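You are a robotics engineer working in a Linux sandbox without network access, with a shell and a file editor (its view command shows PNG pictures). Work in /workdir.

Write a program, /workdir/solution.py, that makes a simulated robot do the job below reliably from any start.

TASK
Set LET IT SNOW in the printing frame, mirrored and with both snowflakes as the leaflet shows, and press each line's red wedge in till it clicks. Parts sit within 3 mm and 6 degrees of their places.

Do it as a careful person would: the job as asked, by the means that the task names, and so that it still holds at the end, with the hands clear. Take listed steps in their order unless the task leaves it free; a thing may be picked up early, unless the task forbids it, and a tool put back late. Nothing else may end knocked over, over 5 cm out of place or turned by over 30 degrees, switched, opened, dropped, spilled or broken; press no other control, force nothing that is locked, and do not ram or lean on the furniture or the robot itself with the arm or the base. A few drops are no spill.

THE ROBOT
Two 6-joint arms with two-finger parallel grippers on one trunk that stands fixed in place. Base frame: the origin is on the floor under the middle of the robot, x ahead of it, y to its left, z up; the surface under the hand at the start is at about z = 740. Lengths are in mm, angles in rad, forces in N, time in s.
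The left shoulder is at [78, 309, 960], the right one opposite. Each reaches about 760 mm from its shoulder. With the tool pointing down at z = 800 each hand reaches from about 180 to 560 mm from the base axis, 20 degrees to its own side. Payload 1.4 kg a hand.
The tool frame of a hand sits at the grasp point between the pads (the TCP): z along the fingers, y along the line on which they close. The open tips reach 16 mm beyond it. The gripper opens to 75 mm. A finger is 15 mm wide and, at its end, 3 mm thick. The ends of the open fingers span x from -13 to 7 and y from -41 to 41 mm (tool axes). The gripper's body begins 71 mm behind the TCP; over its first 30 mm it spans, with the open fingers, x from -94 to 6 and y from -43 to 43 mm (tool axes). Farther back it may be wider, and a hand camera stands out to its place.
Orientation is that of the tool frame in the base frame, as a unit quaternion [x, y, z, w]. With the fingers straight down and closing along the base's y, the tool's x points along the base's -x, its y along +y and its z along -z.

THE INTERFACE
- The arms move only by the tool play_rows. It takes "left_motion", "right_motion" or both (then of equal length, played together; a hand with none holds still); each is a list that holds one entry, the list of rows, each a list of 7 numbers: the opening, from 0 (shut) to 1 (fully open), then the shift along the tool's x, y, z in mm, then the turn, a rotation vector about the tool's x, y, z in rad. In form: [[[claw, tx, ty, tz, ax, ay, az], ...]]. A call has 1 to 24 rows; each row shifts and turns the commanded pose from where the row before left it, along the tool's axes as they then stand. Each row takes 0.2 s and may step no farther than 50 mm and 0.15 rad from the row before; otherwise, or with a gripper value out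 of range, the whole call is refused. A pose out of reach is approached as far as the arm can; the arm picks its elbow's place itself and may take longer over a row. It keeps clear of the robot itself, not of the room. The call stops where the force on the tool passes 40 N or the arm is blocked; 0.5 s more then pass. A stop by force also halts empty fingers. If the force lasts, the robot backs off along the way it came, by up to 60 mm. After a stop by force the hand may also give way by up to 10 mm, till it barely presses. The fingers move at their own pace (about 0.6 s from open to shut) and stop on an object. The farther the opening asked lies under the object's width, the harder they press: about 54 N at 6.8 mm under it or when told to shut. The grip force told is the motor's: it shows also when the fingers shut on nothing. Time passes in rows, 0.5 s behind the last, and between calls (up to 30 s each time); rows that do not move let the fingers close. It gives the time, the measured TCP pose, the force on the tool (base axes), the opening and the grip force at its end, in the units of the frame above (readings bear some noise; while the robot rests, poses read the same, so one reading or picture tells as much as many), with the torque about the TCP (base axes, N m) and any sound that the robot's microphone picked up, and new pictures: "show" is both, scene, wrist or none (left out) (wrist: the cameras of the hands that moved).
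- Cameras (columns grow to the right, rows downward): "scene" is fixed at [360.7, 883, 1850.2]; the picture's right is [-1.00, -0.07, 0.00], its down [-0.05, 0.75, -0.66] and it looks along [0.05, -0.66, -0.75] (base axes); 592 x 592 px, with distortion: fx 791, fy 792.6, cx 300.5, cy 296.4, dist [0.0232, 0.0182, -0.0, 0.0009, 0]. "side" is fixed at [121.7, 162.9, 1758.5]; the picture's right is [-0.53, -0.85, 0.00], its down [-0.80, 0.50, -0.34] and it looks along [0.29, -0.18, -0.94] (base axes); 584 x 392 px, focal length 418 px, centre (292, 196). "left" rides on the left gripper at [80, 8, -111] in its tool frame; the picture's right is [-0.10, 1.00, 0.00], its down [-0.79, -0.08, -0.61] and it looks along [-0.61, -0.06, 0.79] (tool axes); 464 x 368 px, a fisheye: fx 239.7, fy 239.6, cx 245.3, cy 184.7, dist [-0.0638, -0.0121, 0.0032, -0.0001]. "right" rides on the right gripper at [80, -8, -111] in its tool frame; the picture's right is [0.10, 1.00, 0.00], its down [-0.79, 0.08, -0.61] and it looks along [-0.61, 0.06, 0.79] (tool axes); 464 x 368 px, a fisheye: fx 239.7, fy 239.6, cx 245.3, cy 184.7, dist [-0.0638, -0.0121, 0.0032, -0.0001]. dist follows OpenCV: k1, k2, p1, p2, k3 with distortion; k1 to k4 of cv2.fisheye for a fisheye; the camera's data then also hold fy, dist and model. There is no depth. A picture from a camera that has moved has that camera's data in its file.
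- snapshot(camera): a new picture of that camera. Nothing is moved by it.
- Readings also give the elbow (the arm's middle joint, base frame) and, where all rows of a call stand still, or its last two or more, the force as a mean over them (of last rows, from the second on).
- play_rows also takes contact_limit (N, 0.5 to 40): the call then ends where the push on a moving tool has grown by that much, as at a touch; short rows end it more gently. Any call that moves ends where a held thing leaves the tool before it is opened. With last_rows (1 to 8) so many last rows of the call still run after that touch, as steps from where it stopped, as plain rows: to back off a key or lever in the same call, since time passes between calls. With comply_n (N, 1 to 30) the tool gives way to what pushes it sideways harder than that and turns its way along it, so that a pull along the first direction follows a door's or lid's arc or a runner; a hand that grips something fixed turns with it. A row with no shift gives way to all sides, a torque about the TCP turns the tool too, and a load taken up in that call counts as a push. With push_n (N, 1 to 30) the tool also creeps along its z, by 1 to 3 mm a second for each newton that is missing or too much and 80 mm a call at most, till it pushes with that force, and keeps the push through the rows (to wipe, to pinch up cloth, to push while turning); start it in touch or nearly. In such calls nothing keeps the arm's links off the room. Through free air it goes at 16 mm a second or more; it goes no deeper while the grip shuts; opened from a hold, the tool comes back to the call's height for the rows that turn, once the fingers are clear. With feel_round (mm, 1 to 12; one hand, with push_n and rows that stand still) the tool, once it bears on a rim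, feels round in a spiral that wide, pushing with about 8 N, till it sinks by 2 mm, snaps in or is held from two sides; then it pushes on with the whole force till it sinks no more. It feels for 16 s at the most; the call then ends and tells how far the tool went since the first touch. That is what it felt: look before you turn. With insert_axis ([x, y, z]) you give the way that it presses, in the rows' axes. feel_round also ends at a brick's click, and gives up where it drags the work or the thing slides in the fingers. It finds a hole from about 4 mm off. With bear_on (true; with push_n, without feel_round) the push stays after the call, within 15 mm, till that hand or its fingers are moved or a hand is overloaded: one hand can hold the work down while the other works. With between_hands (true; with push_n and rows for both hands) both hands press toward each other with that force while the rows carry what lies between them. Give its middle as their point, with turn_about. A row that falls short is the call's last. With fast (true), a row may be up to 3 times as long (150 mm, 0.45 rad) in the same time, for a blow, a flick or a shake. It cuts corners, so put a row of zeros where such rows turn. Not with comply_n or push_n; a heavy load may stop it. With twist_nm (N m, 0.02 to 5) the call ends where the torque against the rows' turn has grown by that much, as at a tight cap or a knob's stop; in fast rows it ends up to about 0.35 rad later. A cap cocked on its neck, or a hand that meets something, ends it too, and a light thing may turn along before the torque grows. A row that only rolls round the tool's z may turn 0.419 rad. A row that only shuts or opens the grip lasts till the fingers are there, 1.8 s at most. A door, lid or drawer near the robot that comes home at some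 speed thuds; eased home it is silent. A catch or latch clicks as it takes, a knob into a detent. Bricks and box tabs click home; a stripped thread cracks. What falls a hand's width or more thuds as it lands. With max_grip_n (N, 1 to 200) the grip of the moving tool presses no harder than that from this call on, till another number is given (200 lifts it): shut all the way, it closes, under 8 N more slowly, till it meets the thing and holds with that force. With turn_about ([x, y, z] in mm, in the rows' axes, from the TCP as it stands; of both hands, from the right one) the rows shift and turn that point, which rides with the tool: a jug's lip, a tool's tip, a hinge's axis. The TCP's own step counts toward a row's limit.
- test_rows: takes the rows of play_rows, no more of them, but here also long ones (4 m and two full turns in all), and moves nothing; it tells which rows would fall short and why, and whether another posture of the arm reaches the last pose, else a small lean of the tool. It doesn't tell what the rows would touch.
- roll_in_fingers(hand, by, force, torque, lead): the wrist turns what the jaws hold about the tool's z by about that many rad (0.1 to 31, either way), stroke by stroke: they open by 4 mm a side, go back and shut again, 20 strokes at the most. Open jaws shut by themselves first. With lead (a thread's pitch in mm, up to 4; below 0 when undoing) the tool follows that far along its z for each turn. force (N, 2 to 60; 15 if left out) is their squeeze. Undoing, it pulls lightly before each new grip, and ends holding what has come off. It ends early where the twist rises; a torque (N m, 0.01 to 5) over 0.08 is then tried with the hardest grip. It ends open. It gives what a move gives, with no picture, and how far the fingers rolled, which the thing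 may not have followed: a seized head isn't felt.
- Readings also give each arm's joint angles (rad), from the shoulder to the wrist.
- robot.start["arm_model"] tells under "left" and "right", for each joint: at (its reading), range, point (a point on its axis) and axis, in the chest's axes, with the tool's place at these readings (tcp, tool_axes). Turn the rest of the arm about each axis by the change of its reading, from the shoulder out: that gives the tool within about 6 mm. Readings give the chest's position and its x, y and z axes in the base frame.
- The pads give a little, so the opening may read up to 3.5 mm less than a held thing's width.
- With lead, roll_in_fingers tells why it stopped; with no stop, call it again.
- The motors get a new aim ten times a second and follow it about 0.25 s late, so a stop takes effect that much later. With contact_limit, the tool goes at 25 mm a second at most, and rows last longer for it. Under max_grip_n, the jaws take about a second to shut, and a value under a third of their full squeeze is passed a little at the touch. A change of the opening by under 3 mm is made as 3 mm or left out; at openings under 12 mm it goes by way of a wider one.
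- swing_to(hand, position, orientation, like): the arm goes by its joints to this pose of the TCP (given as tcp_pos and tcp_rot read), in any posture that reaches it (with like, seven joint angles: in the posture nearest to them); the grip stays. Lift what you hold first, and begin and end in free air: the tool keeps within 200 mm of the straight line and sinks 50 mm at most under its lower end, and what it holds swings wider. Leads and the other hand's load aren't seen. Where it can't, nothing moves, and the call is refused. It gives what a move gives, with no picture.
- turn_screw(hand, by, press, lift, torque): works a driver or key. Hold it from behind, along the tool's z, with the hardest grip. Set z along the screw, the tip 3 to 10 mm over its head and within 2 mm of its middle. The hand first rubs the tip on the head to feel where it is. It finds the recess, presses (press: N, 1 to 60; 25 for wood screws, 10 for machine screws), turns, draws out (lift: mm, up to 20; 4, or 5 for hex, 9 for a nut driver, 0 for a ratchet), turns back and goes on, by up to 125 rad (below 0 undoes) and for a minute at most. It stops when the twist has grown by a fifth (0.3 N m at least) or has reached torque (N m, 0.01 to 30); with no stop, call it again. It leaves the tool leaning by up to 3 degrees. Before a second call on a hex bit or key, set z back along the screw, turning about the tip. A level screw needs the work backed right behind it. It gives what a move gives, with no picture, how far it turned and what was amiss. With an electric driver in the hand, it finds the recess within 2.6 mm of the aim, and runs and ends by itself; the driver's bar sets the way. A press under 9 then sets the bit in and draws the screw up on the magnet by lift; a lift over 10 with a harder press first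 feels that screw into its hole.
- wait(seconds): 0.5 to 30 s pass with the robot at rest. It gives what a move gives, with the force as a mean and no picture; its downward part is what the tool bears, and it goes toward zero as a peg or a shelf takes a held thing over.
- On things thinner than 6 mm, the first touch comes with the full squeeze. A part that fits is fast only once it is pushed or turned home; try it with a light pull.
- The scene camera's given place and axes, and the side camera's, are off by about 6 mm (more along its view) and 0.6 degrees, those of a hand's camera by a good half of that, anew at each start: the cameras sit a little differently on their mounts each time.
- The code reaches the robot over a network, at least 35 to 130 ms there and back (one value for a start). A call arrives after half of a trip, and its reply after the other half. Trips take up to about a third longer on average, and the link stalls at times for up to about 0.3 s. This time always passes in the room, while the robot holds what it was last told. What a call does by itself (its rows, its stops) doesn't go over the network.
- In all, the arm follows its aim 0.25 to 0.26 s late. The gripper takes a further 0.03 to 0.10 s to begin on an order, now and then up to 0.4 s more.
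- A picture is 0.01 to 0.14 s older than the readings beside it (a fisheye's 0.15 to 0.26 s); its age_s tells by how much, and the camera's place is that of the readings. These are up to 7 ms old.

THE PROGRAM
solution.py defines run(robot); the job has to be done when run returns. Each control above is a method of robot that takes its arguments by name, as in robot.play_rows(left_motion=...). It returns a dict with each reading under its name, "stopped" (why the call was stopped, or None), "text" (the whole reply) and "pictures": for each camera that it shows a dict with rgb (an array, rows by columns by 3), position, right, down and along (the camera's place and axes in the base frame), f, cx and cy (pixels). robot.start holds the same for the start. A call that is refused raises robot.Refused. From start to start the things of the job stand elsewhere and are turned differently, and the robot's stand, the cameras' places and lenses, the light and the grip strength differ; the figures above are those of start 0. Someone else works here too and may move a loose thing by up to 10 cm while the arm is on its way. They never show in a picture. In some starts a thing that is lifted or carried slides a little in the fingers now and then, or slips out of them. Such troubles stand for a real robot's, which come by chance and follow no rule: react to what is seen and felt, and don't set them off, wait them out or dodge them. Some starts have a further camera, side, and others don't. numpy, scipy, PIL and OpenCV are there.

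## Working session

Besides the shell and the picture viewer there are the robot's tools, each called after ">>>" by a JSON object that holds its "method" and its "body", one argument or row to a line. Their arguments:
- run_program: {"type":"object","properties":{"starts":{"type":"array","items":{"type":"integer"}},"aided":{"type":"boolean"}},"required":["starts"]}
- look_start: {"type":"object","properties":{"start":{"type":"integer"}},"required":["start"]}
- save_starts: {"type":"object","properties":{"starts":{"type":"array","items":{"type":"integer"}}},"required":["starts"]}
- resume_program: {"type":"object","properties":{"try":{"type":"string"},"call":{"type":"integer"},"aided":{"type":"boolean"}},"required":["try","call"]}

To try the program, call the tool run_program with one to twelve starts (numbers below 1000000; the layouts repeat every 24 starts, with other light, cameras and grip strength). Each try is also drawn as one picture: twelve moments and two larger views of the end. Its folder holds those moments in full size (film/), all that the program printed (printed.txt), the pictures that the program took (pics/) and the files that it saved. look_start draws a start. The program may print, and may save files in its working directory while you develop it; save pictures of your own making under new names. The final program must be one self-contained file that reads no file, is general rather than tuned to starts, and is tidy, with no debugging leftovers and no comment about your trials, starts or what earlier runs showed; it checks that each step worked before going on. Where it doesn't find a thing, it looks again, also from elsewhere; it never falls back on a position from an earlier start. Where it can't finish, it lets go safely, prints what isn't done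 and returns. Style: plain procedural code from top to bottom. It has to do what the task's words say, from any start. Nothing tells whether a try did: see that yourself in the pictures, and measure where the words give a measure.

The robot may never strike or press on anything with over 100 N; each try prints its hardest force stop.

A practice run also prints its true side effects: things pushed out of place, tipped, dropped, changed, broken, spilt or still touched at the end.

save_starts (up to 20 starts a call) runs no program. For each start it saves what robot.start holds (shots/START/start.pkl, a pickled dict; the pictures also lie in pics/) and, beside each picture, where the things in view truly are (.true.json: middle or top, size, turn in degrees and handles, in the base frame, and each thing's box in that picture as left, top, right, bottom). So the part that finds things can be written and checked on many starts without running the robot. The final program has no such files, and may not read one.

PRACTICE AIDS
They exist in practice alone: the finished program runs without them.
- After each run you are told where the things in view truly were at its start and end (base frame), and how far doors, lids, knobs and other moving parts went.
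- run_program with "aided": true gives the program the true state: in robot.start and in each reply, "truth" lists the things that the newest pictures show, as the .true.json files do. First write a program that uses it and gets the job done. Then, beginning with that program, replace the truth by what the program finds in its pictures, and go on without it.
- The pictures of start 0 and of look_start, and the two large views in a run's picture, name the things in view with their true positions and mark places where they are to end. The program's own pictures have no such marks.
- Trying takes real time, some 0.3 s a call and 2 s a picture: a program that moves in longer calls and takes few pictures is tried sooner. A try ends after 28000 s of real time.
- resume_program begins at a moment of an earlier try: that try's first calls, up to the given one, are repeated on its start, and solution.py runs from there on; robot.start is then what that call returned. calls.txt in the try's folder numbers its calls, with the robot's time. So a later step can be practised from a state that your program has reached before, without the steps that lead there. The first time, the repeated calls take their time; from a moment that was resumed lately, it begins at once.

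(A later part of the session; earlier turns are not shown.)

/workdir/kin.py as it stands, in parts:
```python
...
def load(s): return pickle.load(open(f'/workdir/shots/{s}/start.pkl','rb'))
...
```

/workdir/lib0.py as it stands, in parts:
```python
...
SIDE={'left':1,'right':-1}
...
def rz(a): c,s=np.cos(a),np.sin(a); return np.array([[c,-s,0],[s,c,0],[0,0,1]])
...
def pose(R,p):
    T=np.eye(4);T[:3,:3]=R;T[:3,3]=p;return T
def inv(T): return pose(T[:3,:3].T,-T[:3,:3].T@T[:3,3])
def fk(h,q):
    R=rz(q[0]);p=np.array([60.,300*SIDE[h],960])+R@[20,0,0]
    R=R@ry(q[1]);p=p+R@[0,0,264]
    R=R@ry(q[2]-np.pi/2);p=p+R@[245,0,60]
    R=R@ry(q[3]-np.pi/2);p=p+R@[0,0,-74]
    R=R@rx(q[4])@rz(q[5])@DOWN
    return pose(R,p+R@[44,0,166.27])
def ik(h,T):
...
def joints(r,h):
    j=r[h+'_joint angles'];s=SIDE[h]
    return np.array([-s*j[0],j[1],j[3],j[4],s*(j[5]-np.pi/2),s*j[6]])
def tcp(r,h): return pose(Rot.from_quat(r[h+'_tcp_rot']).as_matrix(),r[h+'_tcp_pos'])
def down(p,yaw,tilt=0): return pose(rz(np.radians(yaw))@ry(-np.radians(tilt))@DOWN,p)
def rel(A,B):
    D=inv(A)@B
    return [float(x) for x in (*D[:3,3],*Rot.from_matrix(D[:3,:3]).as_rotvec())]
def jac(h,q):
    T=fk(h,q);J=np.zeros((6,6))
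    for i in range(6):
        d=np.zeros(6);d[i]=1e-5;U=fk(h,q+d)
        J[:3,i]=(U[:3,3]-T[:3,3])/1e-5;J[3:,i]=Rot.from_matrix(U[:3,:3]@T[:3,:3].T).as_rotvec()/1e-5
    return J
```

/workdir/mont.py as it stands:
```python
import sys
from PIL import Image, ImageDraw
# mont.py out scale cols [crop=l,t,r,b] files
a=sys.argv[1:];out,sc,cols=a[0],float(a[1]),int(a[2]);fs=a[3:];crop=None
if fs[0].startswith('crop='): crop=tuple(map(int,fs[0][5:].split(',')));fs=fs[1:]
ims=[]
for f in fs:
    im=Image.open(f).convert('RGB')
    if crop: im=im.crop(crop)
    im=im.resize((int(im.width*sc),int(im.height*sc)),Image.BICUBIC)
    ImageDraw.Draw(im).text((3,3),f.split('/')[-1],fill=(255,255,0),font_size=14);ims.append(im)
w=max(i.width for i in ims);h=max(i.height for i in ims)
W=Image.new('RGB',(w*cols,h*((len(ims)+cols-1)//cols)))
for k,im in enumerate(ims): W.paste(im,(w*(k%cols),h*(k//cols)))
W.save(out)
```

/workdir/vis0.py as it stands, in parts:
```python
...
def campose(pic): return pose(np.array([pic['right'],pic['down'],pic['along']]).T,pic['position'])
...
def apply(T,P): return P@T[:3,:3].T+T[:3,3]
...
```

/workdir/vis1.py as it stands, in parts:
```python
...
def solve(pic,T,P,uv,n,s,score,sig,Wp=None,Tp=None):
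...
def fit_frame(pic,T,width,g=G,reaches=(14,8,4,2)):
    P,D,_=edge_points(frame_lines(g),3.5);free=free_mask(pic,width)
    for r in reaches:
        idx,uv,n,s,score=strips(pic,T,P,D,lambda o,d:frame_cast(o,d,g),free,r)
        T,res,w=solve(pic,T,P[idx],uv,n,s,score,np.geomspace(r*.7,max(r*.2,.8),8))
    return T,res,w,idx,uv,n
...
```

```bash
cd /workdir; sed -i "s/^G=dict.*/G=dict(L=95,W=57.5,H=17,y1=24,y2=-24,w=12.3,l1=55.15,l2=71.45,x1=0,x2=0,dep=11,ry=-47.3,rw=1.8,rl=87.7,ty0=42.4,ty1=55.1,tw=8)/" vis1.py; cat > t7.py <<'E'
from vis1 import *
np.set_printoptions(precision=1,suppress=True,linewidth=170)
for s,F in [(19,pose(rz(np.radians(-177)),[396,-56,757])),(6,pose(rz(np.radians(-168)),[478,-16,757]))]:
    L=pickle.load(open(f'runs/005_start{s}/log.pkl','rb'));E=np.eye(4);out=[]
    for e in L:
        if 'right' not in e[3]['pictures'] or e[0]=='claw': continue
        pic=e[3]['pictures']['right'];C=campose(pic)
        T,res,w,*_=fit_frame(pic,inv(E@C)@F,e[3]['right_width'],reaches=(20,14,8,4,2))
        if w.mean()<.7: print(e[0],'bad');continue
        E=F@inv(T)@inv(C);p=np.array(e[3]['right_tcp_pos']);q=joints(e[3],'right')
        d=np.r_[apply(E,p)-p,Rot.from_matrix(E[:3,:3]).as_rotvec()]
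        print(e[0],d[:3],d[3:]*1000,'dq',np.linalg.solve(jac('right',q),d)*1000,'q-qc',(q-ik('right',e[2]))*1000)
        out.append((e[0],q,C,T))
    pickle.dump(out,open(f'v/cal{s}.pkl','wb'))
E
python3 t7.py
```

```text
move [  0.  -10.3   8.9] [13.6  0.9 -9. ] dq [-23.1 -43.5  43.   -5.9  12.3  13.8] q-qc [ -6.7 -28.8  24.1 -22.9  13.8 -19.6]
j0 [ 1.6 -5.7  4.9] [13.   4.6  7.5] dq [-15.9 -17.8  12.7   1.9  13.9  23. ] q-qc [ -9.7 -21.8   7.1 -10.9  13.8 -11.6]
j0 [-1.4 -2.7  5.2] [18.6  2.7 16.7] dq [ -7.9 -26.   26.   -7.3  17.7  24.2] q-qc [  6.3 -18.8   5.1  -7.9  11.8  -9.6]
j0 [ 1.2 -7.   4.7] [12.4  7.   6.6] dq [-17.9 -20.3  18.4   0.9  14.7  24.2] q-qc [ -8.7 -16.8   2.1  -7.9  11.8  -9.6]
j1 [-0.2 -3.4  5.4] [13.5  5.1 13.9] dq [ -9.4 -18.9  12.8   3.1  13.9  23.4] q-qc [  6.3 -26.8   2.1  -5.9  10.8  -9.6]
j1 [-1.3 -4.1  2.6] [ 6.7 12.2 14.5] dq [ -8.6 -10.2   9.9   6.9  12.6  23.1] q-qc [ 2.3 39.2 -2.9 -5.9 10.8 -7.6]
j1 [-0.2 -3.9  5.4] [14.   5.3 12.6] dq [-10.5 -20.2  15.6   1.5  14.4  23.2] q-qc [  2.3 -23.8  -2.9  -3.9  10.8  -7.6]
j2 [ 1.1 -3.5  5. ] [18.1  4.7 13. ] dq [-12.2 -17.1  10.8   0.5  16.6  25.9] q-qc [ 0.3 13.2 -9.9 -3.9 10.8 -5.6]
j2 [-0.9 -4.2  4.5] [12.4  3.9 12.4] dq [ -9.6 -23.3  24.9  -5.1  13.1  21.6] q-qc [ 0.3 13.2  0.1 -1.9  8.8 -5.6]
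j2 [ 2.8 -2.   6.6] [20.7 -1.2 13.2] dq [-11.2 -16.    0.6   3.2  15.6  25. ] q-qc [  0.3  11.2 -11.9  -1.9  10.8  -5.6]
j3 [ 1.3 -3.2  4. ] [19.8  4.  11.6] dq [-12.3 -16.2  12.4  -3.6  16.8  25.3] q-qc [ -0.7   9.2   7.1 -20.9   8.8  -4.6]
j3 [-0.2 -4.3  4.7] [16.1  8.3 11.1] dq [-12.3 -19.   16.3   1.   16.2  24.7] q-qc [ 0.3  9.2  5.1 24.1  8.8 -4.6]
j3 [-2.5 -6.1  5.2] [ 9.2 16.1 13.9] dq [-12.2 -21.2  20.2   9.6  16.6  26. ] q-qc [ 0.3  9.2 -2.9 31.1  8.8 -5.6]
j3 [-2.8 -5.9  4.9] [ 4.3 14.  13.5] dq [-10.  -20.6  19.9  10.1  12.4  22.9] q-qc [ 0.3  9.2 -2.9 25.1  8.8 -5.6]
j3 [-0.5 -4.8  4.4] [ 9.4  6.5 12.9] dq [-10.8 -18.7  17.    2.1  12.5  23.2] q-qc [  0.3   7.2  -2.9 -10.9   8.8  -5.6]
j3 [ 1.5 -3.3  4.2] [18.9  0.5 12.5] dq [-11.8 -18.8  16.1  -7.1  15.3  24.7] q-qc [ -0.7   7.2  -4.9 -10.9   8.8  -4.6]
j3 [ 1.6 -3.3  4. ] [21.9  2.8 11.4] dq [-13.2 -17.6  14.6  -6.5  18.1  25.8] q-qc [ -0.7   7.2  -2.9 -17.9   6.8  -4.6]
j4 [ 0.3 -5.6  4.9] [ 1.6  5.7 12.2] dq [-10.5 -12.9   5.2  12.9   3.8  22.9] q-qc [  0.3   7.2  -4.9  27.1 -22.2  -4.6]
j4 [-0.4 -4.2  4.7] [10.2  9.9 13.2] dq [-10.3 -13.    6.2  10.7  13.3  24. ] q-qc [-0.7  6.2 -4.9 25.1 15.8 -4.6]
j4 [-0.8 -4.2  4.6] [17.1 11.9 12.9] dq [-12.5 -18.8  16.4   2.4  20.2  25.8] q-qc [-0.7  6.2 -6.9 24.1 23.8 -4.6]
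j4 [-1.6 -3.8  4.5] [18.9 13.8 11.3] dq [-11.8 -20.6  20.    0.4  22.8  23.7] q-qc [-0.7  6.2 -6.9 24.1 23.8 -4.6]
j4 [-0.6 -4.8  4.7] [12.5  7.2 11.7] dq [-11.7 -21.9  21.2  -1.4  13.9  23.7] q-qc [ -0.7   6.2  -8.9  25.1 -12.2  -4.6]
j4 [ 0.  -6.   4.4] [12.9  6.9 11.9] dq [-14.4 -21.4  22.   -1.4  14.1  26.7] q-qc [ -0.7   4.2  -8.9  24.1 -22.2  -4.6]
j4 [ 0.1 -5.9  4.5] [ 4.2  3.9 12.9] dq [-11.3 -17.1  14.1   5.4   5.1  24.3] q-qc [ -0.7   4.2  -8.9  24.1 -19.2  -4.6]
j5 [-0.8 -4.4  4.5] [17.3  9.4  9.1] dq [-12.8 -21.3  21.2  -1.2  19.2  22.3] q-qc [ -2.7   4.2  -8.9  24.1  20.8 -16.6]
j5 [-0.3 -4.9  4.6] [14.8 10.1 15.3] dq [-12.9 -17.8  14.9   3.7  17.3  28.5] q-qc [-0.7  4.2 -8.9 24.1 15.8 20.4]
j5 [-0.3 -5.1  4.7] [15.9  8.4 20.2] dq [-12.8 -20.1  18.6   0.4  17.3  33.4] q-qc [-0.7  2.2 -8.9 24.1 17.8 18.4]
j5 [-0.6 -4.9  4.8] [12.1  9.5 17.5] dq [-11.6 -17.7  14.2   5.2  14.9  29.4] q-qc [-0.7  2.2 -8.9 22.1 15.8 18.4]
j5 [-0.6 -4.7  4.7] [11.3 10.3  9.2] dq [-12.  -16.1  11.9   7.   14.8  21.5] q-qc [ -0.7   2.2  -8.9  22.1  15.8 -19.6]
j5 [-0.7 -4.2  4.7] [14.4  8.4 11. ] dq [-11.3 -19.3  17.    1.8  16.2  22.6] q-qc [ -2.7   2.2  -9.9  24.1  15.8 -16.6]
j5 [-0.7 -4.   4.8] [14.8  8.   8.3] dq [-11.3 -19.5  16.7   1.7  16.5  19.9] q-qc [ -2.7   2.2  -9.9  24.1  15.8 -14.6]
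view [-4.2 -4.2  4.7] [12.2 11.4 22.3] dq [ -7.5 -22.5  24.5   1.8  15.1  30.4] q-qc [  2.6  28.4 -20.6  34.6  13.8  21.4]
view [-4.5 -2.1  5.9] [17.5 10.7 20. ] dq [ -6.7 -21.8  18.1   5.2  19.6  27.4] q-qc [  0.2  27.3 -20.9  28.   15.8  21. ]
view [ 2.6 -5.5  4.1] [12.  11.3 -0.8] dq [-18.7 -11.5   3.1   9.5  16.9  17.5] q-qc [ -5.9 -33.1   5.9   2.6  15.8 -16.8]
view [ 2.9 -3.3  3.3] [ 6.8 16.7  1.2] dq [-16.7   0.4 -17.2  25.2  15.4  18.6] q-qc [-10.9  31.3 -30.2  42.2  15.8 -11.5]
view [-4.8 -6.3  3. ] [-0.9  8.1 34.2] dq [-11.  -26.4  28.9   2.5  24.   38.5] q-qc [  3.9  20.1 -13.8  36.5  20.   22.3]
view [-4.9 -9.2  0.9] [-8.   9.3 27.2] dq [-18.4 -26.   32.6   2.   29.7  34.9] q-qc [ -6.7  13.4 -14.6  42.6  20.4   3.5]
view [ 1.4 -6.2  6.4] [ 9.  -0.8 10.1] dq [-16.  -25.2  14.3   4.5   7.5  25.9] q-qc [ -7.5 -36.5  12.6  -0.7 -19.2  18.2]
move bad
j0 bad
j0 bad
j0 bad
j1 bad
j1 [ 5.7 -0.1 -8.1] [-15.5 -19.7  55.4] dq [  5.5  27.9 -22.9 -10.3 -23.9  50.2] q-qc [  3.7  41.5  -4.9  -5.2  13.8 -10. ]
j1 [ 6.4  0.2 -6.1] [-16.6 -21.8  54.2] dq [  6.1  30.  -35.4  -1.2 -26.8  47.9] q-qc [  3.7 -23.5  -4.9  -6.2  11.8 -10. ]
j2 [ 9.6 -1.4 -6.2] [ 6.6 43.2 73.7] dq [ -17.3   95.8 -150.7   86.1   28.4   92.1] q-qc [  1.7  15.5 -16.9  -3.2  11.8 -10. ]
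j2 [ 6.3  0.1 -6.7] [-18.2 -20.2  53.3] dq [  5.4  33.  -38.1   0.7 -25.4  48.6] q-qc [  1.7  13.5   3.1  -5.2  10.8 -10. ]
j2 [10.  -2.2 -6.4] [ 7.5 42.9 71.7] dq [ -19.6   94.  -146.3   82.6   29.3   92.3] q-qc [  1.7  13.5 -20.9  -1.2  10.8  -9. ]
j3 [12.2 -2.4 -7.1] [20.  46.2 72.7] dq [ -25.5   99.2 -152.8   78.9   37.2  101. ] q-qc [  1.7  11.5 -11.9 -11.2  10.8  -7. ]
j3 [10.4 -3.8 -6.8] [16.8 53.4 74.4] dq [ -26.2   96.7 -147.4   83.8   39.9  103.2] q-qc [  1.7  11.5 -13.9  21.8  10.8  -9. ]
j3 [ 3.9 -2.9 -6.3] [-26.2 -10.2  53.5] dq [  3.9  28.4 -29.2   9.3 -26.3  50. ] q-qc [  1.7  11.5 -18.9  33.8  10.8  -9. ]
j3 [ 4.6 -0.8 -6.3] [-23.8 -17.7  53.6] dq [  6.6  29.  -31.5   3.5 -27.   48.5] q-qc [ -0.3  11.5 -18.9  31.8  10.8  -9. ]
j3 [ 6.3 -0.1 -6.6] [-19.9 -22.5  52.6] dq [  5.5  30.2 -33.5  -1.9 -27.   48.5] q-qc [  1.7  11.5 -17.9  -6.2  10.8  -9. ]
j3 [ 7.3 -0.  -7.3] [-14.4 -24.4  53.5] dq [  4.7  28.7 -28.7 -10.1 -27.5  48.1] q-qc [  1.7  11.5 -17.9 -10.2   8.8  -7. ]
j3 [12.6 -3.1 -7.5] [23.9 48.2 73.4] dq [ -28.3   97.8 -148.5   75.1   40.5  105. ] q-qc [  1.7  11.5 -18.9   2.8   8.8  -7. ]
j4 [ 6.7 -2.6 -7.2] [-19.6 -22.9  54. ] dq [  2.3  25.9 -23.9  -5.4 -30.6  51.1] q-qc [  1.7   9.5 -18.9  29.8 -26.2  -7. ]
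j4 [ 6.3 -2.  -7.2] [-13.5 -18.3  52.4] dq [  1.2  25.9 -23.1  -6.4 -22.9  50.8] q-qc [  3.7   9.5 -18.9  29.8  10.8  -7. ]
j4 [ 5.6 -0.9 -6.4] [-16.2 -15.9  53. ] dq [  4.1  26.5 -26.   -4.  -23.4  48.5] q-qc [  1.7   9.5 -20.9  28.8  22.8  -7. ]
j4 [ 6.2 -1.2 -6.1] [-15.5 -12.9  52.3] dq [  2.   28.  -28.9  -2.6 -21.1  49.9] q-qc [  1.7   9.5 -18.9  28.8  22.8  -7. ]
j4 [ 6.9 -2.2 -5.8] [-19.2 -17.2  53.8] dq [  1.5  25.5 -25.9  -4.3 -26.5  51.9] q-qc [  1.7   9.5 -20.9  26.8 -14.2  -7. ]
j4 [ 6.6 -1.7 -6.7] [-21.9 -21.1  54.5] dq [  4.2  30.2 -32.9   0.5 -30.9  49.9] q-qc [  1.7   9.5 -20.9  24.8 -19.2  -7. ]
j4 [ 6.9 -2.4 -7. ] [-20.9 -21.2  54.9] dq [  2.4  31.2 -34.5   2.5 -30.2  52.1] q-qc [  1.7   9.5 -20.9  24.8 -20.2  -7. ]
j5 [ 6.   0.2 -6.6] [-22.1 -20.2  52.9] dq [  7.7  34.9 -41.6   4.9 -30.4  44.8] q-qc [  1.7   9.5 -20.9  24.8  15.8 -24. ]
j5 [ 6.1  0.  -6.6] [-23.6 -20.1  55.5] dq [  7.9  36.3 -44.2   7.1 -31.6  47.1] q-qc [  1.7   9.5 -20.9  24.8  15.8  12. ]
j5 [ 6.3 -2.1 -6.8] [-18.1 -15.8  57.2] dq [  2.1  30.4 -32.2   1.2 -25.   54.7] q-qc [  3.7   8.5 -11.9  21.8  13.8  16. ]
j5 [ 6.5 -2.2 -6.7] [-14.1 -14.4  57.8] dq [  0.4  29.2 -30.3  -0.9 -21.   57. ] q-qc [  1.7   8.5 -11.9  21.8  13.8  17. ]
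j5 [ 6.4 -2.  -6.8] [-13.7 -14.8  52. ] dq [  0.4  28.1 -28.3  -2.5 -20.9  51.2] q-qc [  1.7   8.5 -11.9  21.8  13.8 -21. ]
j5 [ 6.2 -0.8 -6.8] [-20.8 -18.1  48.7] dq [  4.7  32.8 -37.    3.2 -28.3  43.4] q-qc [  1.7   8.5 -11.9  21.8  13.8 -21. ]
j5 [ 6.2 -0.7 -6.8] [-20.3 -17.3  52.8] dq [  5.1  33.9 -38.6   4.1 -27.5  47.3] q-qc [  1.7   8.5 -11.9  21.8  13.8 -24. ]
view bad
view [-2.3 -5.  -6.6] [-19.1  -6.2  59. ] dq [  1.3   6.6  12.2 -12.6 -21.7  56.9] q-qc [  5.6  33.2 -17.2  24.5  13.8  20.6]
view [ 7.   2.8 -5.4] [-17.9 -24.5  43.5] dq [  7.4  32.9 -38.8   1.4 -28.7  37.1] q-qc [ -8.5 -33.5  22.2 -23.3  13.8 -16.2]
view [ 2.5  4.3 -6.2] [-21.9 -17.8  44.6] dq [ 14.9  26.7 -17.7  -5.4 -29.1  28.6] q-qc [ -6.9  31.9 -15.1  20.7  13.8 -19.5]
view [ 6.  -0.1 -4.1] [-36.6 -22.3  49.3] dq [  3.4  25.2 -25.   -0.2 -17.2  60.3] q-qc [  8.7  32.6 -22.9  35.2  21.4  18.2]
view [ 7.9 -2.5 -2.4] [-40.9 -21.5  30.5] dq [ -6.5  21.4 -24.6   3.2  -9.   58.5] q-qc [ -5.6  23.8 -13.2  27.9  20.2  -4.4]
view [  93.4 -337.1  -27.8] [937.  466.7 467.4] dq [-1088.   -688.7  1357.3  -943.4  1073.   1518.5] q-qc [ -7.9 -34.7  21.3 -22.2 -21.2  14.5]
```

```bash
cd /workdir; cat > body.py <<'E'
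def run(robot):
    log=[];s=robot.start;rng=np.random.default_rng(0)
    cmd={h:tcp(s,h) for h in SIDE}
    def play(h,Ts,claw=1,tag='',goal=None,**kw):
        rows=[]
        for T in Ts: rows.append([claw]+rel(cmd[h],T));cmd[h]=T
        r=robot.play_rows(**{h+'_motion':[rows]},**kw)
        log.append((tag,h,cmd[h],r,goal))
        if r['stopped'] or 'out of reach' in r['text']: print(tag,r['stopped'],[l for l in r['text'].split('\n') if 'reach' in l])
        return r
    def go(h,T,hold=0,**kw):
        a,b=ik(h,cmd[h]),ik(h,T);d=np.array(rel(cmd[h],T))
        n=int(max(1,np.ceil(np.linalg.norm(d[:3])/30),np.ceil(np.abs(b-a).sum()/.14)))
        Ts=[fk(h,a+(b-a)*(i+1)/n) for i in range(n)]+[T]*hold
        while len(Ts)>24: play(h,Ts[:24]);Ts=Ts[24:]
        return play(h,Ts,**kw)
    h='right'
    go('left',down([280,380,930],20),tag='park')
    DB=np.array([9,-30,18,28,20,19])/1000
    for base in [down([440,-80,840],25),down([350,-250,830],-40)]:
      go(h,base,tag='move');q0=ik(h,base)
      for name,amp,n,per in [('dA',1.6,16,1),('dB',1.5,10,2),('dC',2.2,20,1),('dD',1.6,8,1)]:
        for k in range(8):
            q=q0+rng.normal(size=6)*.01
            seq=[q+DB*(amp-(amp-.5)*i/(n-1))*(-1)**i for i in range(n) for _ in range(per)]+[q]
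            play(h,[fk(h,x) for x in seq],tag=name,goal=q,fast=True)
      for name,dist,n in [('aA',20,4),('aB',20,8),('aC',8,4),('aD',20,1)]:
        for k in range(8):
            q=q0+rng.normal(size=6)*.01;T=fk(h,q);U=T.copy();U[2,3]+=dist;U[0,3]-=dist*.3;qu=ik(h,U)
            sg=np.sign(q-qu);sg[[0,4,5]]=1;qu[[0,4,5]]-=.01
            A=np.abs(DB)*sg
            seq=[qu-A]*2+[qu+A]+[qu+(q-qu)*(i+1)/n+A for i in range(n)]+[q+A]
            play(h,[fk(h,x) for x in seq],tag=name,goal=(q,sg),fast=True)
      go(h,base,tag='move')
      for per in (1,2):
       for amp in [.8,1,1.2,1.4,1.6,1.8,2.]:
        for sg in [1,1,-1,-1]:
            q=ik(h,tcp(log[-1][3],h))
            play(h,[fk(h,q+DB*amp*sg)]*per+[fk(h,q)],tag='p%d'%per,goal=(q,amp,sg),fast=True)
    pickle.dump(log,open('log.pkl','wb'))
E
cat lib0.py body.py > solution.py
```

```text
(no output)
```

>>> {"method": "run_program", "body": {
  "starts": [3]
}}

```text
start 3: the program ran to its end; ended at 534 s after 245 calls; force stops 0; side effects: none; picture: runs/006_start3/film.png
truly, at the start (base frame, mm): printing frame middle [436.0, -10.0, 748.0], turned -17.0 degrees; letter l block middle [423.0, -246.0, 756.0], turned -94.0 degrees; letter e block middle [374.0, 217.0, 756.0], turned 83.0 degrees; letter t block middle [357.0, -357.0, 756.0], turned -91.0 degrees; blank space block middle [304.0, 168.0, 754.0], turned -93.0 degrees; letter i block middle [443.0, 267.0, 756.0], turned -3.0 degrees; letter t block middle [358.0, -301.0, 756.0], turned -89.0 degrees; snowflake block middle [368.0, 161.0, 756.0], turned -97.0 degrees; letter s block middle [486.0, -304.0, 756.0], turned 86.0 degrees; letter n block middle [379.0, 273.0, 756.0], turned -98.0 degrees; letter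 o block middle [359.0, -245.0, 756.0], turned -92.0 degrees; letter w block middle [437.0, 211.0, 756.0], turned -5.0 degrees; snowflake block middle [422.0, -302.0, 756.0], turned -88.0 degrees; locking wedge middle [485.0, -360.0, 754.0], turned -91.0 degrees; locking wedge middle [310.0, 223.0, 754.0], turned -96.0 degrees; gate post middle [385.0, 485.0, 772.0], turned -90.0 degrees
truly, at the end (base frame, mm): printing frame middle [436.0, -10.0, 748.0], turned -17.0 degrees; letter l block middle [423.0, -246.0, 756.0], turned -94.0 degrees; letter e block middle [374.0, 217.0, 756.0], turned 83.0 degrees; letter t block middle [357.0, -357.0, 756.0], turned -91.0 degrees; blank space block middle [304.0, 168.0, 754.0], turned -93.0 degrees; letter i block middle [443.0, 267.0, 756.0], turned -3.0 degrees; letter t block middle [358.0, -301.0, 756.0], turned -89.0 degrees; snowflake block middle [368.0, 161.0, 756.0], turned -97.0 degrees; letter s block middle [486.0, -304.0, 756.0], turned 86.0 degrees; letter n block middle [379.0, 273.0, 756.0], turned -98.0 degrees; letter o block middle [359.0, -245.0, 756.0], turned -92.0 degrees; letter w block middle [437.0, 211.0, 756.0], turned -5.0 degrees; snowflake block middle [422.0, -302.0, 756.0], turned -88.0 degrees; locking wedge middle [485.0, -360.0, 754.0], turned -91.0 degrees; locking wedge middle [310.0, 223.0, 754.0], turned -96.0 degrees; shallow type tray middle [422.0, -302.0, 744.0], turned -91.0 degrees
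```

```bash
cd /workdir; cat > t8.py <<'E'
from lib0 import *
np.set_printoptions(precision=1,suppress=True,linewidth=170)
L=pickle.load(open('runs/006_start3/log.pkl','rb'));h='right'
import itertools
for tag,g in itertools.groupby(L,key=lambda e:e[0]):
    g=list(g)
    if tag[0] in 'da':
        qs=[e[4] if tag[0]=='d' else e[4][0] for e in g]
        E=np.array([ik(h,tcp(e[3],h))-q for e,q in zip(g,qs)])*1000;X=np.array([tcp(e[3],h)[:3,3]-fk(h,q)[:3,3] for e,q in zip(g,qs)])
        print(tag,'mean',E.mean(0),'sd',E.std(0),'xyz',X.mean(0),X.std(0))
    if tag[0]=='p':
        for e in g[::1]: print(tag,e[4][1]*e[4][2],(ik(h,tcp(e[3],h))-e[4][0])*1000*[1,-1,1,1,1,1]*e[4][2]) if e[4][0][0]>.3 else 0
E
python3 t8.py
```

```text
Traceback (most recent call last):
  File "/workdir/t8.py", line 12, in <module>
    for e in g[::1]: print(tag,e[4][1]*e[4][2],(ik(h,tcp(e[3],h))-e[4][0])*1000*[1,-1,1,1,1,1]*e[4][2]) if e[4][0][0]>.3 else 0
                                                                                                           ~~~~^^^
TypeError: 'NoneType' object is not subscriptable
```

```bash
cd /workdir; sed -i "s/if tag\[0\]=='p':/if tag in('p1','p2'):/" t8.py; python3 t8.py
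```

```text
dA mean [-1.2 -5.6  4.8  2.   3.2  0.8] sd [2.1 5.5 8.3 6.5 3.8 2.3] xyz [-0.9 -0.6  1.5] [1.5 1.2 2.8]
dB mean [-0.2  4.5 -0.6 -0.7  0.7  2. ] sd [1.2 3.2 8.6 3.4 1.6 1.6] xyz [-0.2 -0.2 -1.8] [1.8 1.3 1.6]
dC mean [-0.2 -1.6  6.  -1.2  2.3  2.4] sd [1.3 6.8 6.1 4.9 1.4 1. ] xyz [-1.1 -0.4 -0.6] [1.4 1.3 3.5]
dD mean [0.7 2.4 3.4 5.6 3.7 1.7] sd [2.5 6.2 7.2 4.8 4.5 4.7] xyz [-2.7 -0.5 -1.5] [1.9 2.  3.6]
aA mean [ 3.   0.3  7.8 -3.1  5.4  6.1] sd [1.  3.4 4.  3.1 2.6 3.1] xyz [-2.2  1.  -1.8] [0.9 0.6 0.8]
aB mean [ 3.6  0.5 10.4 -0.9  5.8  3.7] sd [1.1 3.8 8.8 3.9 1.2 2.6] xyz [-3.6  0.7 -2.4] [2.2 1.4 2.2]
aC mean [ 3.5 -1.  11.3 -4.4  3.9  5.2] sd [1.2 2.7 8.7 1.5 2.1 2.3] xyz [-2.7  0.7 -2.1] [2.1 1.3 1.8]
aD mean [ 4.2  1.7  4.6 -0.1  5.   4.3] sd [2.4 4.2 6.8 5.5 1.7 2.6] xyz [-2.5  1.4 -1.6] [0.9 0.6 1.6]
p1 0.8 [ 1.   2.2  6.   2.5 -0.2  1.4]
p1 0.8 [ 0.9  0.4 -0.4 -1.1 -0.6 -0.9]
p1 -0.8 [-0.8  1.4  3.   0.3  0.6  0.8]
p1 -0.8 [-0.3 -0.2 -0.4  0.2 -0.   0.3]
p1 1 [ 0.1 -0.6 -0.1  3.3  1.2  1.9]
p1 1 [ 0.7  0.5  1.   1.5  0.6 -0.7]
p1 -1 [-1.   0.1 -0.3 -0.7  3.8  3. ]
p1 -1 [-0.6  0.1  0.2 -0.1  0.  -1.3]
p1 1.2 [ 1.2 -0.7  4.6  2.4  2.4  0.8]
p1 1.2 [2.1 1.5 4.1 5.7 0.5 0.3]
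p1 -1.2 [-0.1  0.5  1.3  0.6  2.5  2.5]
p1 -1.2 [ 0.7  1.3  8.  -2.9  1.2  1.3]
p1 1.4 [1.4 0.1 9.9 4.7 0.3 2.9]
p1 1.4 [ 0.9  2.6  7.5 -0.4 -0.8  2.9]
p1 -1.4 [-1.6  4.9  5.2 -3.5  3.2  1.6]
p1 -1.4 [ 0.1 -0.2 -1.7 -1.   1.3  1.9]
p1 1.6 [ 1.1  3.6 12.2  3.4  1.6  5.2]
p1 1.6 [-0.1 -2.4  7.8  7.5  3.4  2.1]
p1 -1.6 [0.3 0.6 1.  0.9 2.5 1.7]
p1 -1.6 [ 0.3 -1.  -2.1  8.2  4.3 -0.2]
p1 1.8 [-0.6  2.1 22.2  5.4  5.6  5. ]
p1 1.8 [-1.  -1.   8.3 11.1  1.7  5.4]
p1 -1.8 [3.6 1.9 3.1 8.4 3.  2.8]
p1 -1.8 [ 0.8  2.8 -2.2  5.7  4.4  1.4]
p1 2.0 [ 0.3  4.6 25.8  8.5  4.4  8. ]
p1 2.0 [ 1.9  3.1 14.6  8.3  3.5  7. ]
p1 -2.0 [ 0.9  7.2  6.9 11.2  5.   5.7]
p1 -2.0 [1.1 1.7 1.8 7.  4.2 1.1]
p2 0.8 [-0.5 -1.  15.3  0.7 -1.1 -1.6]
p2 0.8 [-0.1  0.7  8.5  2.4  0.9  0.1]
p2 -0.8 [ 0.4 -0.4  6.2  1.7  0.5 -0.5]
p2 -0.8 [-1.6  1.4  4.5 -1.2  0.3  1.6]
p2 1 [ 1.6 -0.2 15.8  4.9 -0.1  2.6]
p2 1 [-2.9  0.4  8.9  5.   3.3  5.5]
p2 -1 [-0.4  2.1  2.8 -1.8  3.7  0.8]
p2 -1 [-0.3  1.4  2.  -1.2  1.9  0.4]
p2 1.2 [ 1.2  1.4 16.2  7.   3.9  5.8]
p2 1.2 [ 0.4  2.2 22.3  7.5  5.5  4.9]
p2 -1.2 [-0.7 -0.3 -1.4  7.4  5.7  3.3]
p2 -1.2 [ 0.1  1.9 -4.3  7.2  4.1  2.8]
p2 1.4 [ 4.2  3.4 23.7  8.4  1.8  7. ]
p2 1.4 [ 1.2  8.3 28.5  5.1  6.9  5. ]
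p2 -1.4 [ 0.8  4.1 -4.8 11.7  4.5  4.3]
p2 -1.4 [-0.   3.9 -2.2 14.7  6.3  3.3]
p2 1.6 [ 4.6  7.9 23.9 15.   8.3 10. ]
p2 1.6 [-0.5 19.1 30.3 14.8  9.9 11.3]
p2 -1.6 [ 0.2 10.9  8.6  9.3 10.6 12.3]
p2 -1.6 [ 0.9 13.7 21.2  4.4  8.8  7.3]
p2 1.8 [ 2.4 14.7 18.2 23.9 12.6 13.2]
p2 1.8 [ 2.6 17.9 24.2 21.5 11.9 15.8]
p2 -1.8 [ 1.2 10.9  3.4 22.4 13.1 10.6]
p2 -1.8 [ 0.3  9.9  2.6 13.  14.3 13. ]
p2 2.0 [ 4.  31.9 30.8 23.5 14.1 20.6]
p2 2.0 [ 2.6 19.9 17.5 25.  14.4 16. ]
p2 -2.0 [ 3.8 26.4 14.4 20.  14.9 14.5]
p2 -2.0 [ 4.9 23.9 -4.3 20.9 15.2 14.5]
dA mean [-1.3 -1.  -0.  12.  -2.   5.8] sd [2.3 5.  4.1 3.6 3.2 2.3] xyz [-2.8 -1.1  0.6] [1.4 1.  1.1]
dB mean [-0.6  0.9 -5.3 12.3 -2.4  3. ] sd [1.3 3.1 4.6 3.3 0.7 1.4] xyz [-1.1 -0.7  1. ] [0.8 0.4 0.8]
dC mean [-2.1 -2.6 -1.6 11.4 -1.4  5.8] sd [1.4 2.5 2.9 2.6 1.9 2. ] xyz [-1.9 -1.2  1.3] [1.1 0.6 0.5]
dD mean [-0.4 -2.3 -1.3 12.1  1.6  5.4] sd [3.2 4.8 5.  4.6 5.8 5.3] xyz [-2.2 -0.2  1.3] [2.1 0.5 1.5]
aA mean [ 2.6  6.9 -0.4  6.4  3.5  7.8] sd [1.8 3.6 2.8 2.7 1.2 2.3] xyz [-2.7  0.9 -1.5] [0.6 0.5 0.5]
aB mean [2.2 5.7 0.1 4.6 4.6 7.1] sd [1.6 1.  2.9 1.9 2.1 1.5] xyz [-2.3  1.  -1.3] [0.9 0.2 0.5]
aC mean [ 1.9  6.1 -2.7  9.6  3.4  9.2] sd [2.1 3.4 3.5 4.  1.5 2.6] xyz [-2.5  0.7 -0.7] [0.8 0.5 0.8]
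aD mean [ 3.5 14.7 -8.5 15.   3.3  6.3] sd [3.1 2.3 5.1 4.2 2.  3.1] xyz [-2.7  1.2 -1.9] [1.2 0.9 0.9]
```

```bash
cd /workdir; cat > t9.py <<'E'
from vis1 import *
for s in range(24):
    d=pickle.load(open(f'shots/{s}/start.pkl','rb'));o=[]
    for h in SIDE:
        p=d['pictures'][h];g=p['rgb'].astype(float).mean(2);gx=np.abs(np.diff(g[170:240,150:330],axis=1));M=inv(tcp(d,h))@campose(p)
        o.append('%s sharp %.2f mean %3.0f f %.0f c %.0f %.0f k %.3f M %s'%(h[0],np.percentile(gx,99.5)/np.ptp(g[170:240,150:330]),g[50:250,100:380].mean(),p['f'],p['cx'],p['cy'],p['dist'][0],np.round(M[:3,3],1)))
    print(s,*o)
print(M)
p=d['pictures']['left'];print(inv(tcp(d,'left'))@campose(p))
E
python3 t9.py; python3 mont.py v/a.png 1 4 $(for s in 0 1 2 4 5 7 8 9; do echo shots/$s/pics/000_left.png shots/$s/pics/000_right.png; done)
```

```text
0 l sharp 0.38 mean  88 f 240 c 245 185 k -0.064 M [  80.4    8.3 -111.4] r sharp 0.27 mean  84 f 240 c 245 185 k -0.064 M [  80.4   -7.3 -110.3]
1 l sharp 0.34 mean  69 f 240 c 245 185 k -0.064 M [  80.8    8.1 -112.2] r sharp 0.41 mean  59 f 240 c 245 185 k -0.064 M [  80.3   -7.4 -110.1]
2 l sharp 0.34 mean 103 f 240 c 245 185 k -0.064 M [  80.6    7.8 -112.1] r sharp 0.32 mean  89 f 240 c 245 185 k -0.064 M [  79.7   -7.5 -109.9]
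3 l sharp 0.24 mean  97 f 240 c 245 185 k -0.064 M [  80.6    7.6 -111.6] r sharp 0.24 mean  62 f 240 c 245 185 k -0.064 M [  80.7   -8.  -109.7]
4 l sharp 0.25 mean  27 f 240 c 245 185 k -0.064 M [  80.3    7.9 -111.7] r sharp 0.20 mean  87 f 240 c 245 185 k -0.064 M [  80.1   -8.4 -110. ]
5 l sharp 0.23 mean  87 f 240 c 245 185 k -0.064 M [  80.6    7.8 -112.3] r sharp 0.22 mean  78 f 240 c 245 185 k -0.064 M [  80.3   -7.6 -109.8]
6 l sharp 0.35 mean  81 f 240 c 245 185 k -0.064 M [  80.     8.2 -112. ] r sharp 0.30 mean  79 f 240 c 245 185 k -0.064 M [  80.6   -8.1 -110. ]
7 l sharp 0.25 mean  94 f 240 c 245 185 k -0.064 M [  80.3    7.7 -112. ] r sharp 0.23 mean  78 f 240 c 245 185 k -0.064 M [  80.4   -8.4 -110.1]
8 l sharp 0.33 mean  72 f 240 c 245 185 k -0.064 M [  80.3    8.  -111.9] r sharp 0.37 mean  79 f 240 c 245 185 k -0.064 M [  80.    -8.7 -109.8]
9 l sharp 0.26 mean  85 f 240 c 245 185 k -0.064 M [  80.1    7.4 -112. ] r sharp 0.33 mean  81 f 240 c 245 185 k -0.064 M [  80.5   -8.5 -109.8]
10 l sharp 0.31 mean 124 f 240 c 245 185 k -0.064 M [  80.3    8.4 -112.1] r sharp 0.25 mean 104 f 240 c 245 185 k -0.064 M [  80.1   -7.8 -110.1]
11 l sharp 0.16 mean  28 f 240 c 245 185 k -0.064 M [  80.3    8.1 -111.6] r sharp 0.32 mean  95 f 240 c 245 185 k -0.064 M [  80.    -7.9 -110.1]
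12 l sharp 0.24 mean  91 f 240 c 245 185 k -0.064 M [  80.9    7.6 -111.8] r sharp 0.23 mean  85 f 240 c 245 185 k -0.064 M [  80.9   -7.3 -110. ]
13 l sharp 0.16 mean  25 f 240 c 245 185 k -0.064 M [  80.2    8.  -111.8] r sharp 0.19 mean  92 f 240 c 245 185 k -0.064 M [  80.6   -8.2 -110.3]
14 l sharp 0.37 mean  99 f 240 c 245 185 k -0.064 M [  80.3    7.6 -112.3] r sharp 0.30 mean  68 f 240 c 245 185 k -0.064 M [  81.   -8. -110.]
15 l sharp 0.24 mean  82 f 240 c 245 185 k -0.064 M [  80.5    8.1 -111.8] r sharp 0.28 mean  88 f 240 c 245 185 k -0.064 M [  80.1   -7.2 -110.1]
16 l sharp 0.33 mean 106 f 240 c 245 185 k -0.064 M [  79.3    7.4 -110.2] r sharp 0.18 mean  87 f 240 c 245 185 k -0.064 M [  80.5   -7.4 -110. ]
17 l sharp 0.29 mean  81 f 240 c 245 185 k -0.064 M [  80.2    8.  -111.9] r sharp 0.25 mean  75 f 240 c 245 185 k -0.064 M [  80.2   -7.8 -109.9]
18 l sharp 0.30 mean  76 f 240 c 245 185 k -0.064 M [  80.4    7.6 -111.8] r sharp 0.35 mean  58 f 240 c 245 185 k -0.064 M [  81.2   -8.  -110. ]
19 l sharp 0.26 mean  94 f 240 c 245 185 k -0.064 M [  80.     7.7 -111.7] r sharp 0.40 mean  83 f 240 c 245 185 k -0.064 M [  80.1   -8.2 -110.4]
20 l sharp 0.22 mean 103 f 240 c 245 185 k -0.064 M [  80.9    7.8 -112.1] r sharp 0.26 mean  80 f 240 c 245 185 k -0.064 M [  80.4   -7.4 -109.9]
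21 l sharp 0.31 mean  85 f 240 c 245 185 k -0.064 M [  80.1    8.2 -111.8] r sharp 0.24 mean  78 f 240 c 245 185 k -0.064 M [  80.3   -8.3 -110. ]
22 l sharp 0.42 mean  81 f 240 c 245 185 k -0.064 M [  80.5    7.1 -111.6] r sharp 0.28 mean  88 f 240 c 245 185 k -0.064 M [  80.9   -7.9 -110.4]
23 l sharp 0.27 mean  98 f 240 c 245 185 k -0.064 M [  80.5    8.2 -111.6] r sharp 0.28 mean  70 f 240 c 245 185 k -0.064 M [  80.4   -7.4 -110.3]
[[ 9.68607184e-02 -7.85833427e-01 -6.10836987e-01  8.04048198e+01]
 [ 9.95264050e-01  7.74610046e-02  5.82758937e-02 -7.40664669e+00]
 [ 1.43973357e-03 -6.13504317e-01  7.89692931e-01 -1.10311679e+02]
 [ 0.00000000e+00  0.00000000e+00  0.00000000e+00  1.00000000e+00]]
[[-9.81607195e-02 -7.86181641e-01 -6.09998681e-01  8.04568454e+01]
 [ 9.95172639e-01 -7.73730589e-02 -6.04444864e-02  8.16012731e+00]
 [ 3.18797606e-04 -6.13098562e-01  7.90124246e-01 -1.11618136e+02]
 [ 0.00000000e+00  0.00000000e+00  0.00000000e+00  1.00000000e+00]]
```

View /workdir/v/a.png

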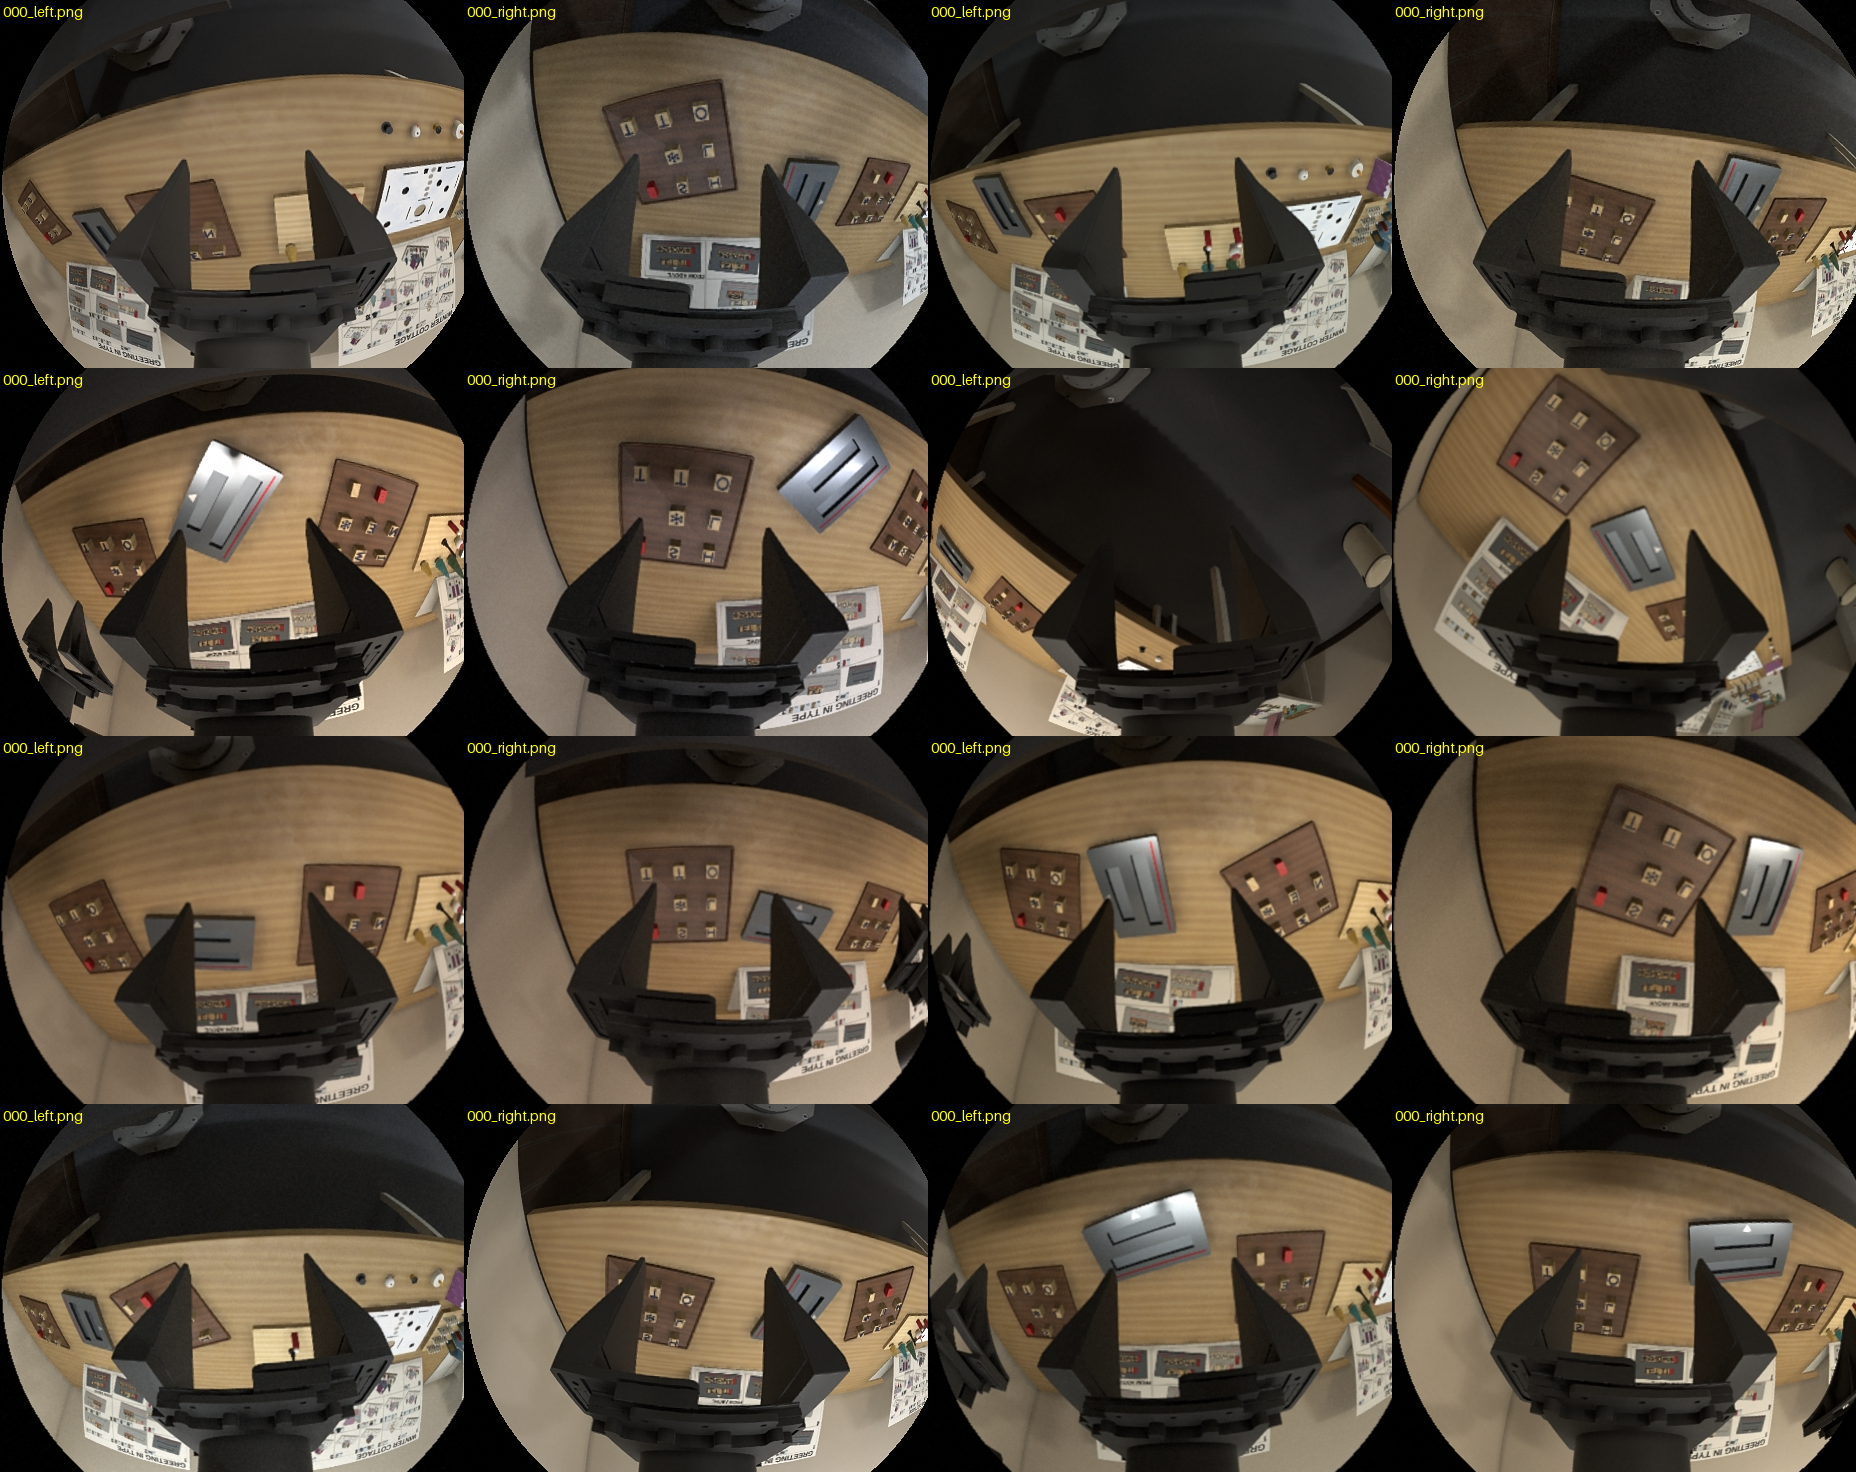

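```bash
cd /workdir; cat > body.py <<'E'
def run(robot):
    log=[];s=robot.start;rng=np.random.default_rng(0)
    cmd={h:tcp(s,h) for h in SIDE}
    def play(h,Ts,claw=1,tag='',goal=None,**kw):
        rows=[]
        for T in Ts: rows.append([claw]+rel(cmd[h],T));cmd[h]=T
        r=robot.play_rows(**{h+'_motion':[rows]},**kw)
        log.append((tag,h,cmd[h],r,goal))
        if r['stopped'] or 'out of reach' in r['text']:
            print(tag,r['stopped'],[l for l in r['text'].split('\n') if 'reach' in l]);cmd[h]=tcp(r,h)
        return r
    def go(h,T,hold=0,**kw):
        a,b=ik(h,cmd[h]),ik(h,T);d=np.array(rel(cmd[h],T))
        n=int(max(1,np.ceil(np.linalg.norm(d[:3])/30),np.ceil(np.abs(b-a).sum()/.14)))
        Ts=[fk(h,a+(b-a)*(i+1)/n) for i in range(n)]+[T]*hold
        while len(Ts)>24: play(h,Ts[:24]);Ts=Ts[24:]
        return play(h,Ts,**kw)
    go('left',down([280,380,930],20),tag='park')
    for h,c in(('right',[449,-223]),('left',[420,280])):
        go(h,down([*c,880],0),tag='view',show='wrist',hold=1)
        for dx,dy,yaw,tilt in[(0,-30,0,10),(0,40,0,10),(60,40,0,15),(60,-30,0,15),(120,-30,0,22),(120,40,0,22),(60,0,0,40),(120,0,0,40),(0,60,80,10),(60,60,80,10),(-60,60,80,10),(-50,-50,-70,10),(0,-50,-70,10),(60,-50,-70,10)]:
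            go(h,down([c[0]+dx,c[1]+dy,812],yaw,tilt),tag='view',show='wrist',hold=1)
        go(h,down([300,c[1],900],0),tag='up')
    go('right',down([330,-100,880],80,75),tag='m')
    go('left',down([330,130,840],0),tag='m',claw=.3)
    go('right',down([330,-20,900],90,75),tag='finger',show='wrist',hold=1)
    go('right',down([330,30,900],90,70),tag='finger',show='wrist',hold=1)
    h='left';T=down([330,200,860],10);r=robot.swing_to(hand=h,position=[330,200,860],orientation=[float(x) for x in Rot.from_matrix(T[:3,:3]).as_quat()]);print(r['text'][:300]);cmd[h]=T
    DB=np.array([9,-30,18,28,20,19])/1000;q=ik(h,T)
    r=play(h,[fk(h,q+DB*(1.5-i/9)*(-1)**i) for i in range(10) for _ in range(2)]+[T],fast=True);print(ik(h,tcp(r,h))-q)
    for tp in([200,300,800],[240,300,780],[240,200,780],[200,130,780]):
        rows=[[1]+rel(cmd[h],down(tp,0))]
        print(tp,robot.test_rows(left_motion=[rows]))
    pickle.dump(log,open('log.pkl','wb'))
E
cat lib0.py body.py > solution.py; python3 mont.py v/a.png 4 3 crop=290,100,460,260 shots/21/pics/000_scene.png; python3 mont.py v/b.png 4 3 crop=400,50,580,200 shots/4/pics/000_scene.png;python3 mont.py v/c.png 4 3 crop=330,70,500,230 shots/10/pics/000_scene.png; python3 mont.py v/a.png 1 3 v/a.png v/b.png v/c.png
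```

```text
(no output)
```

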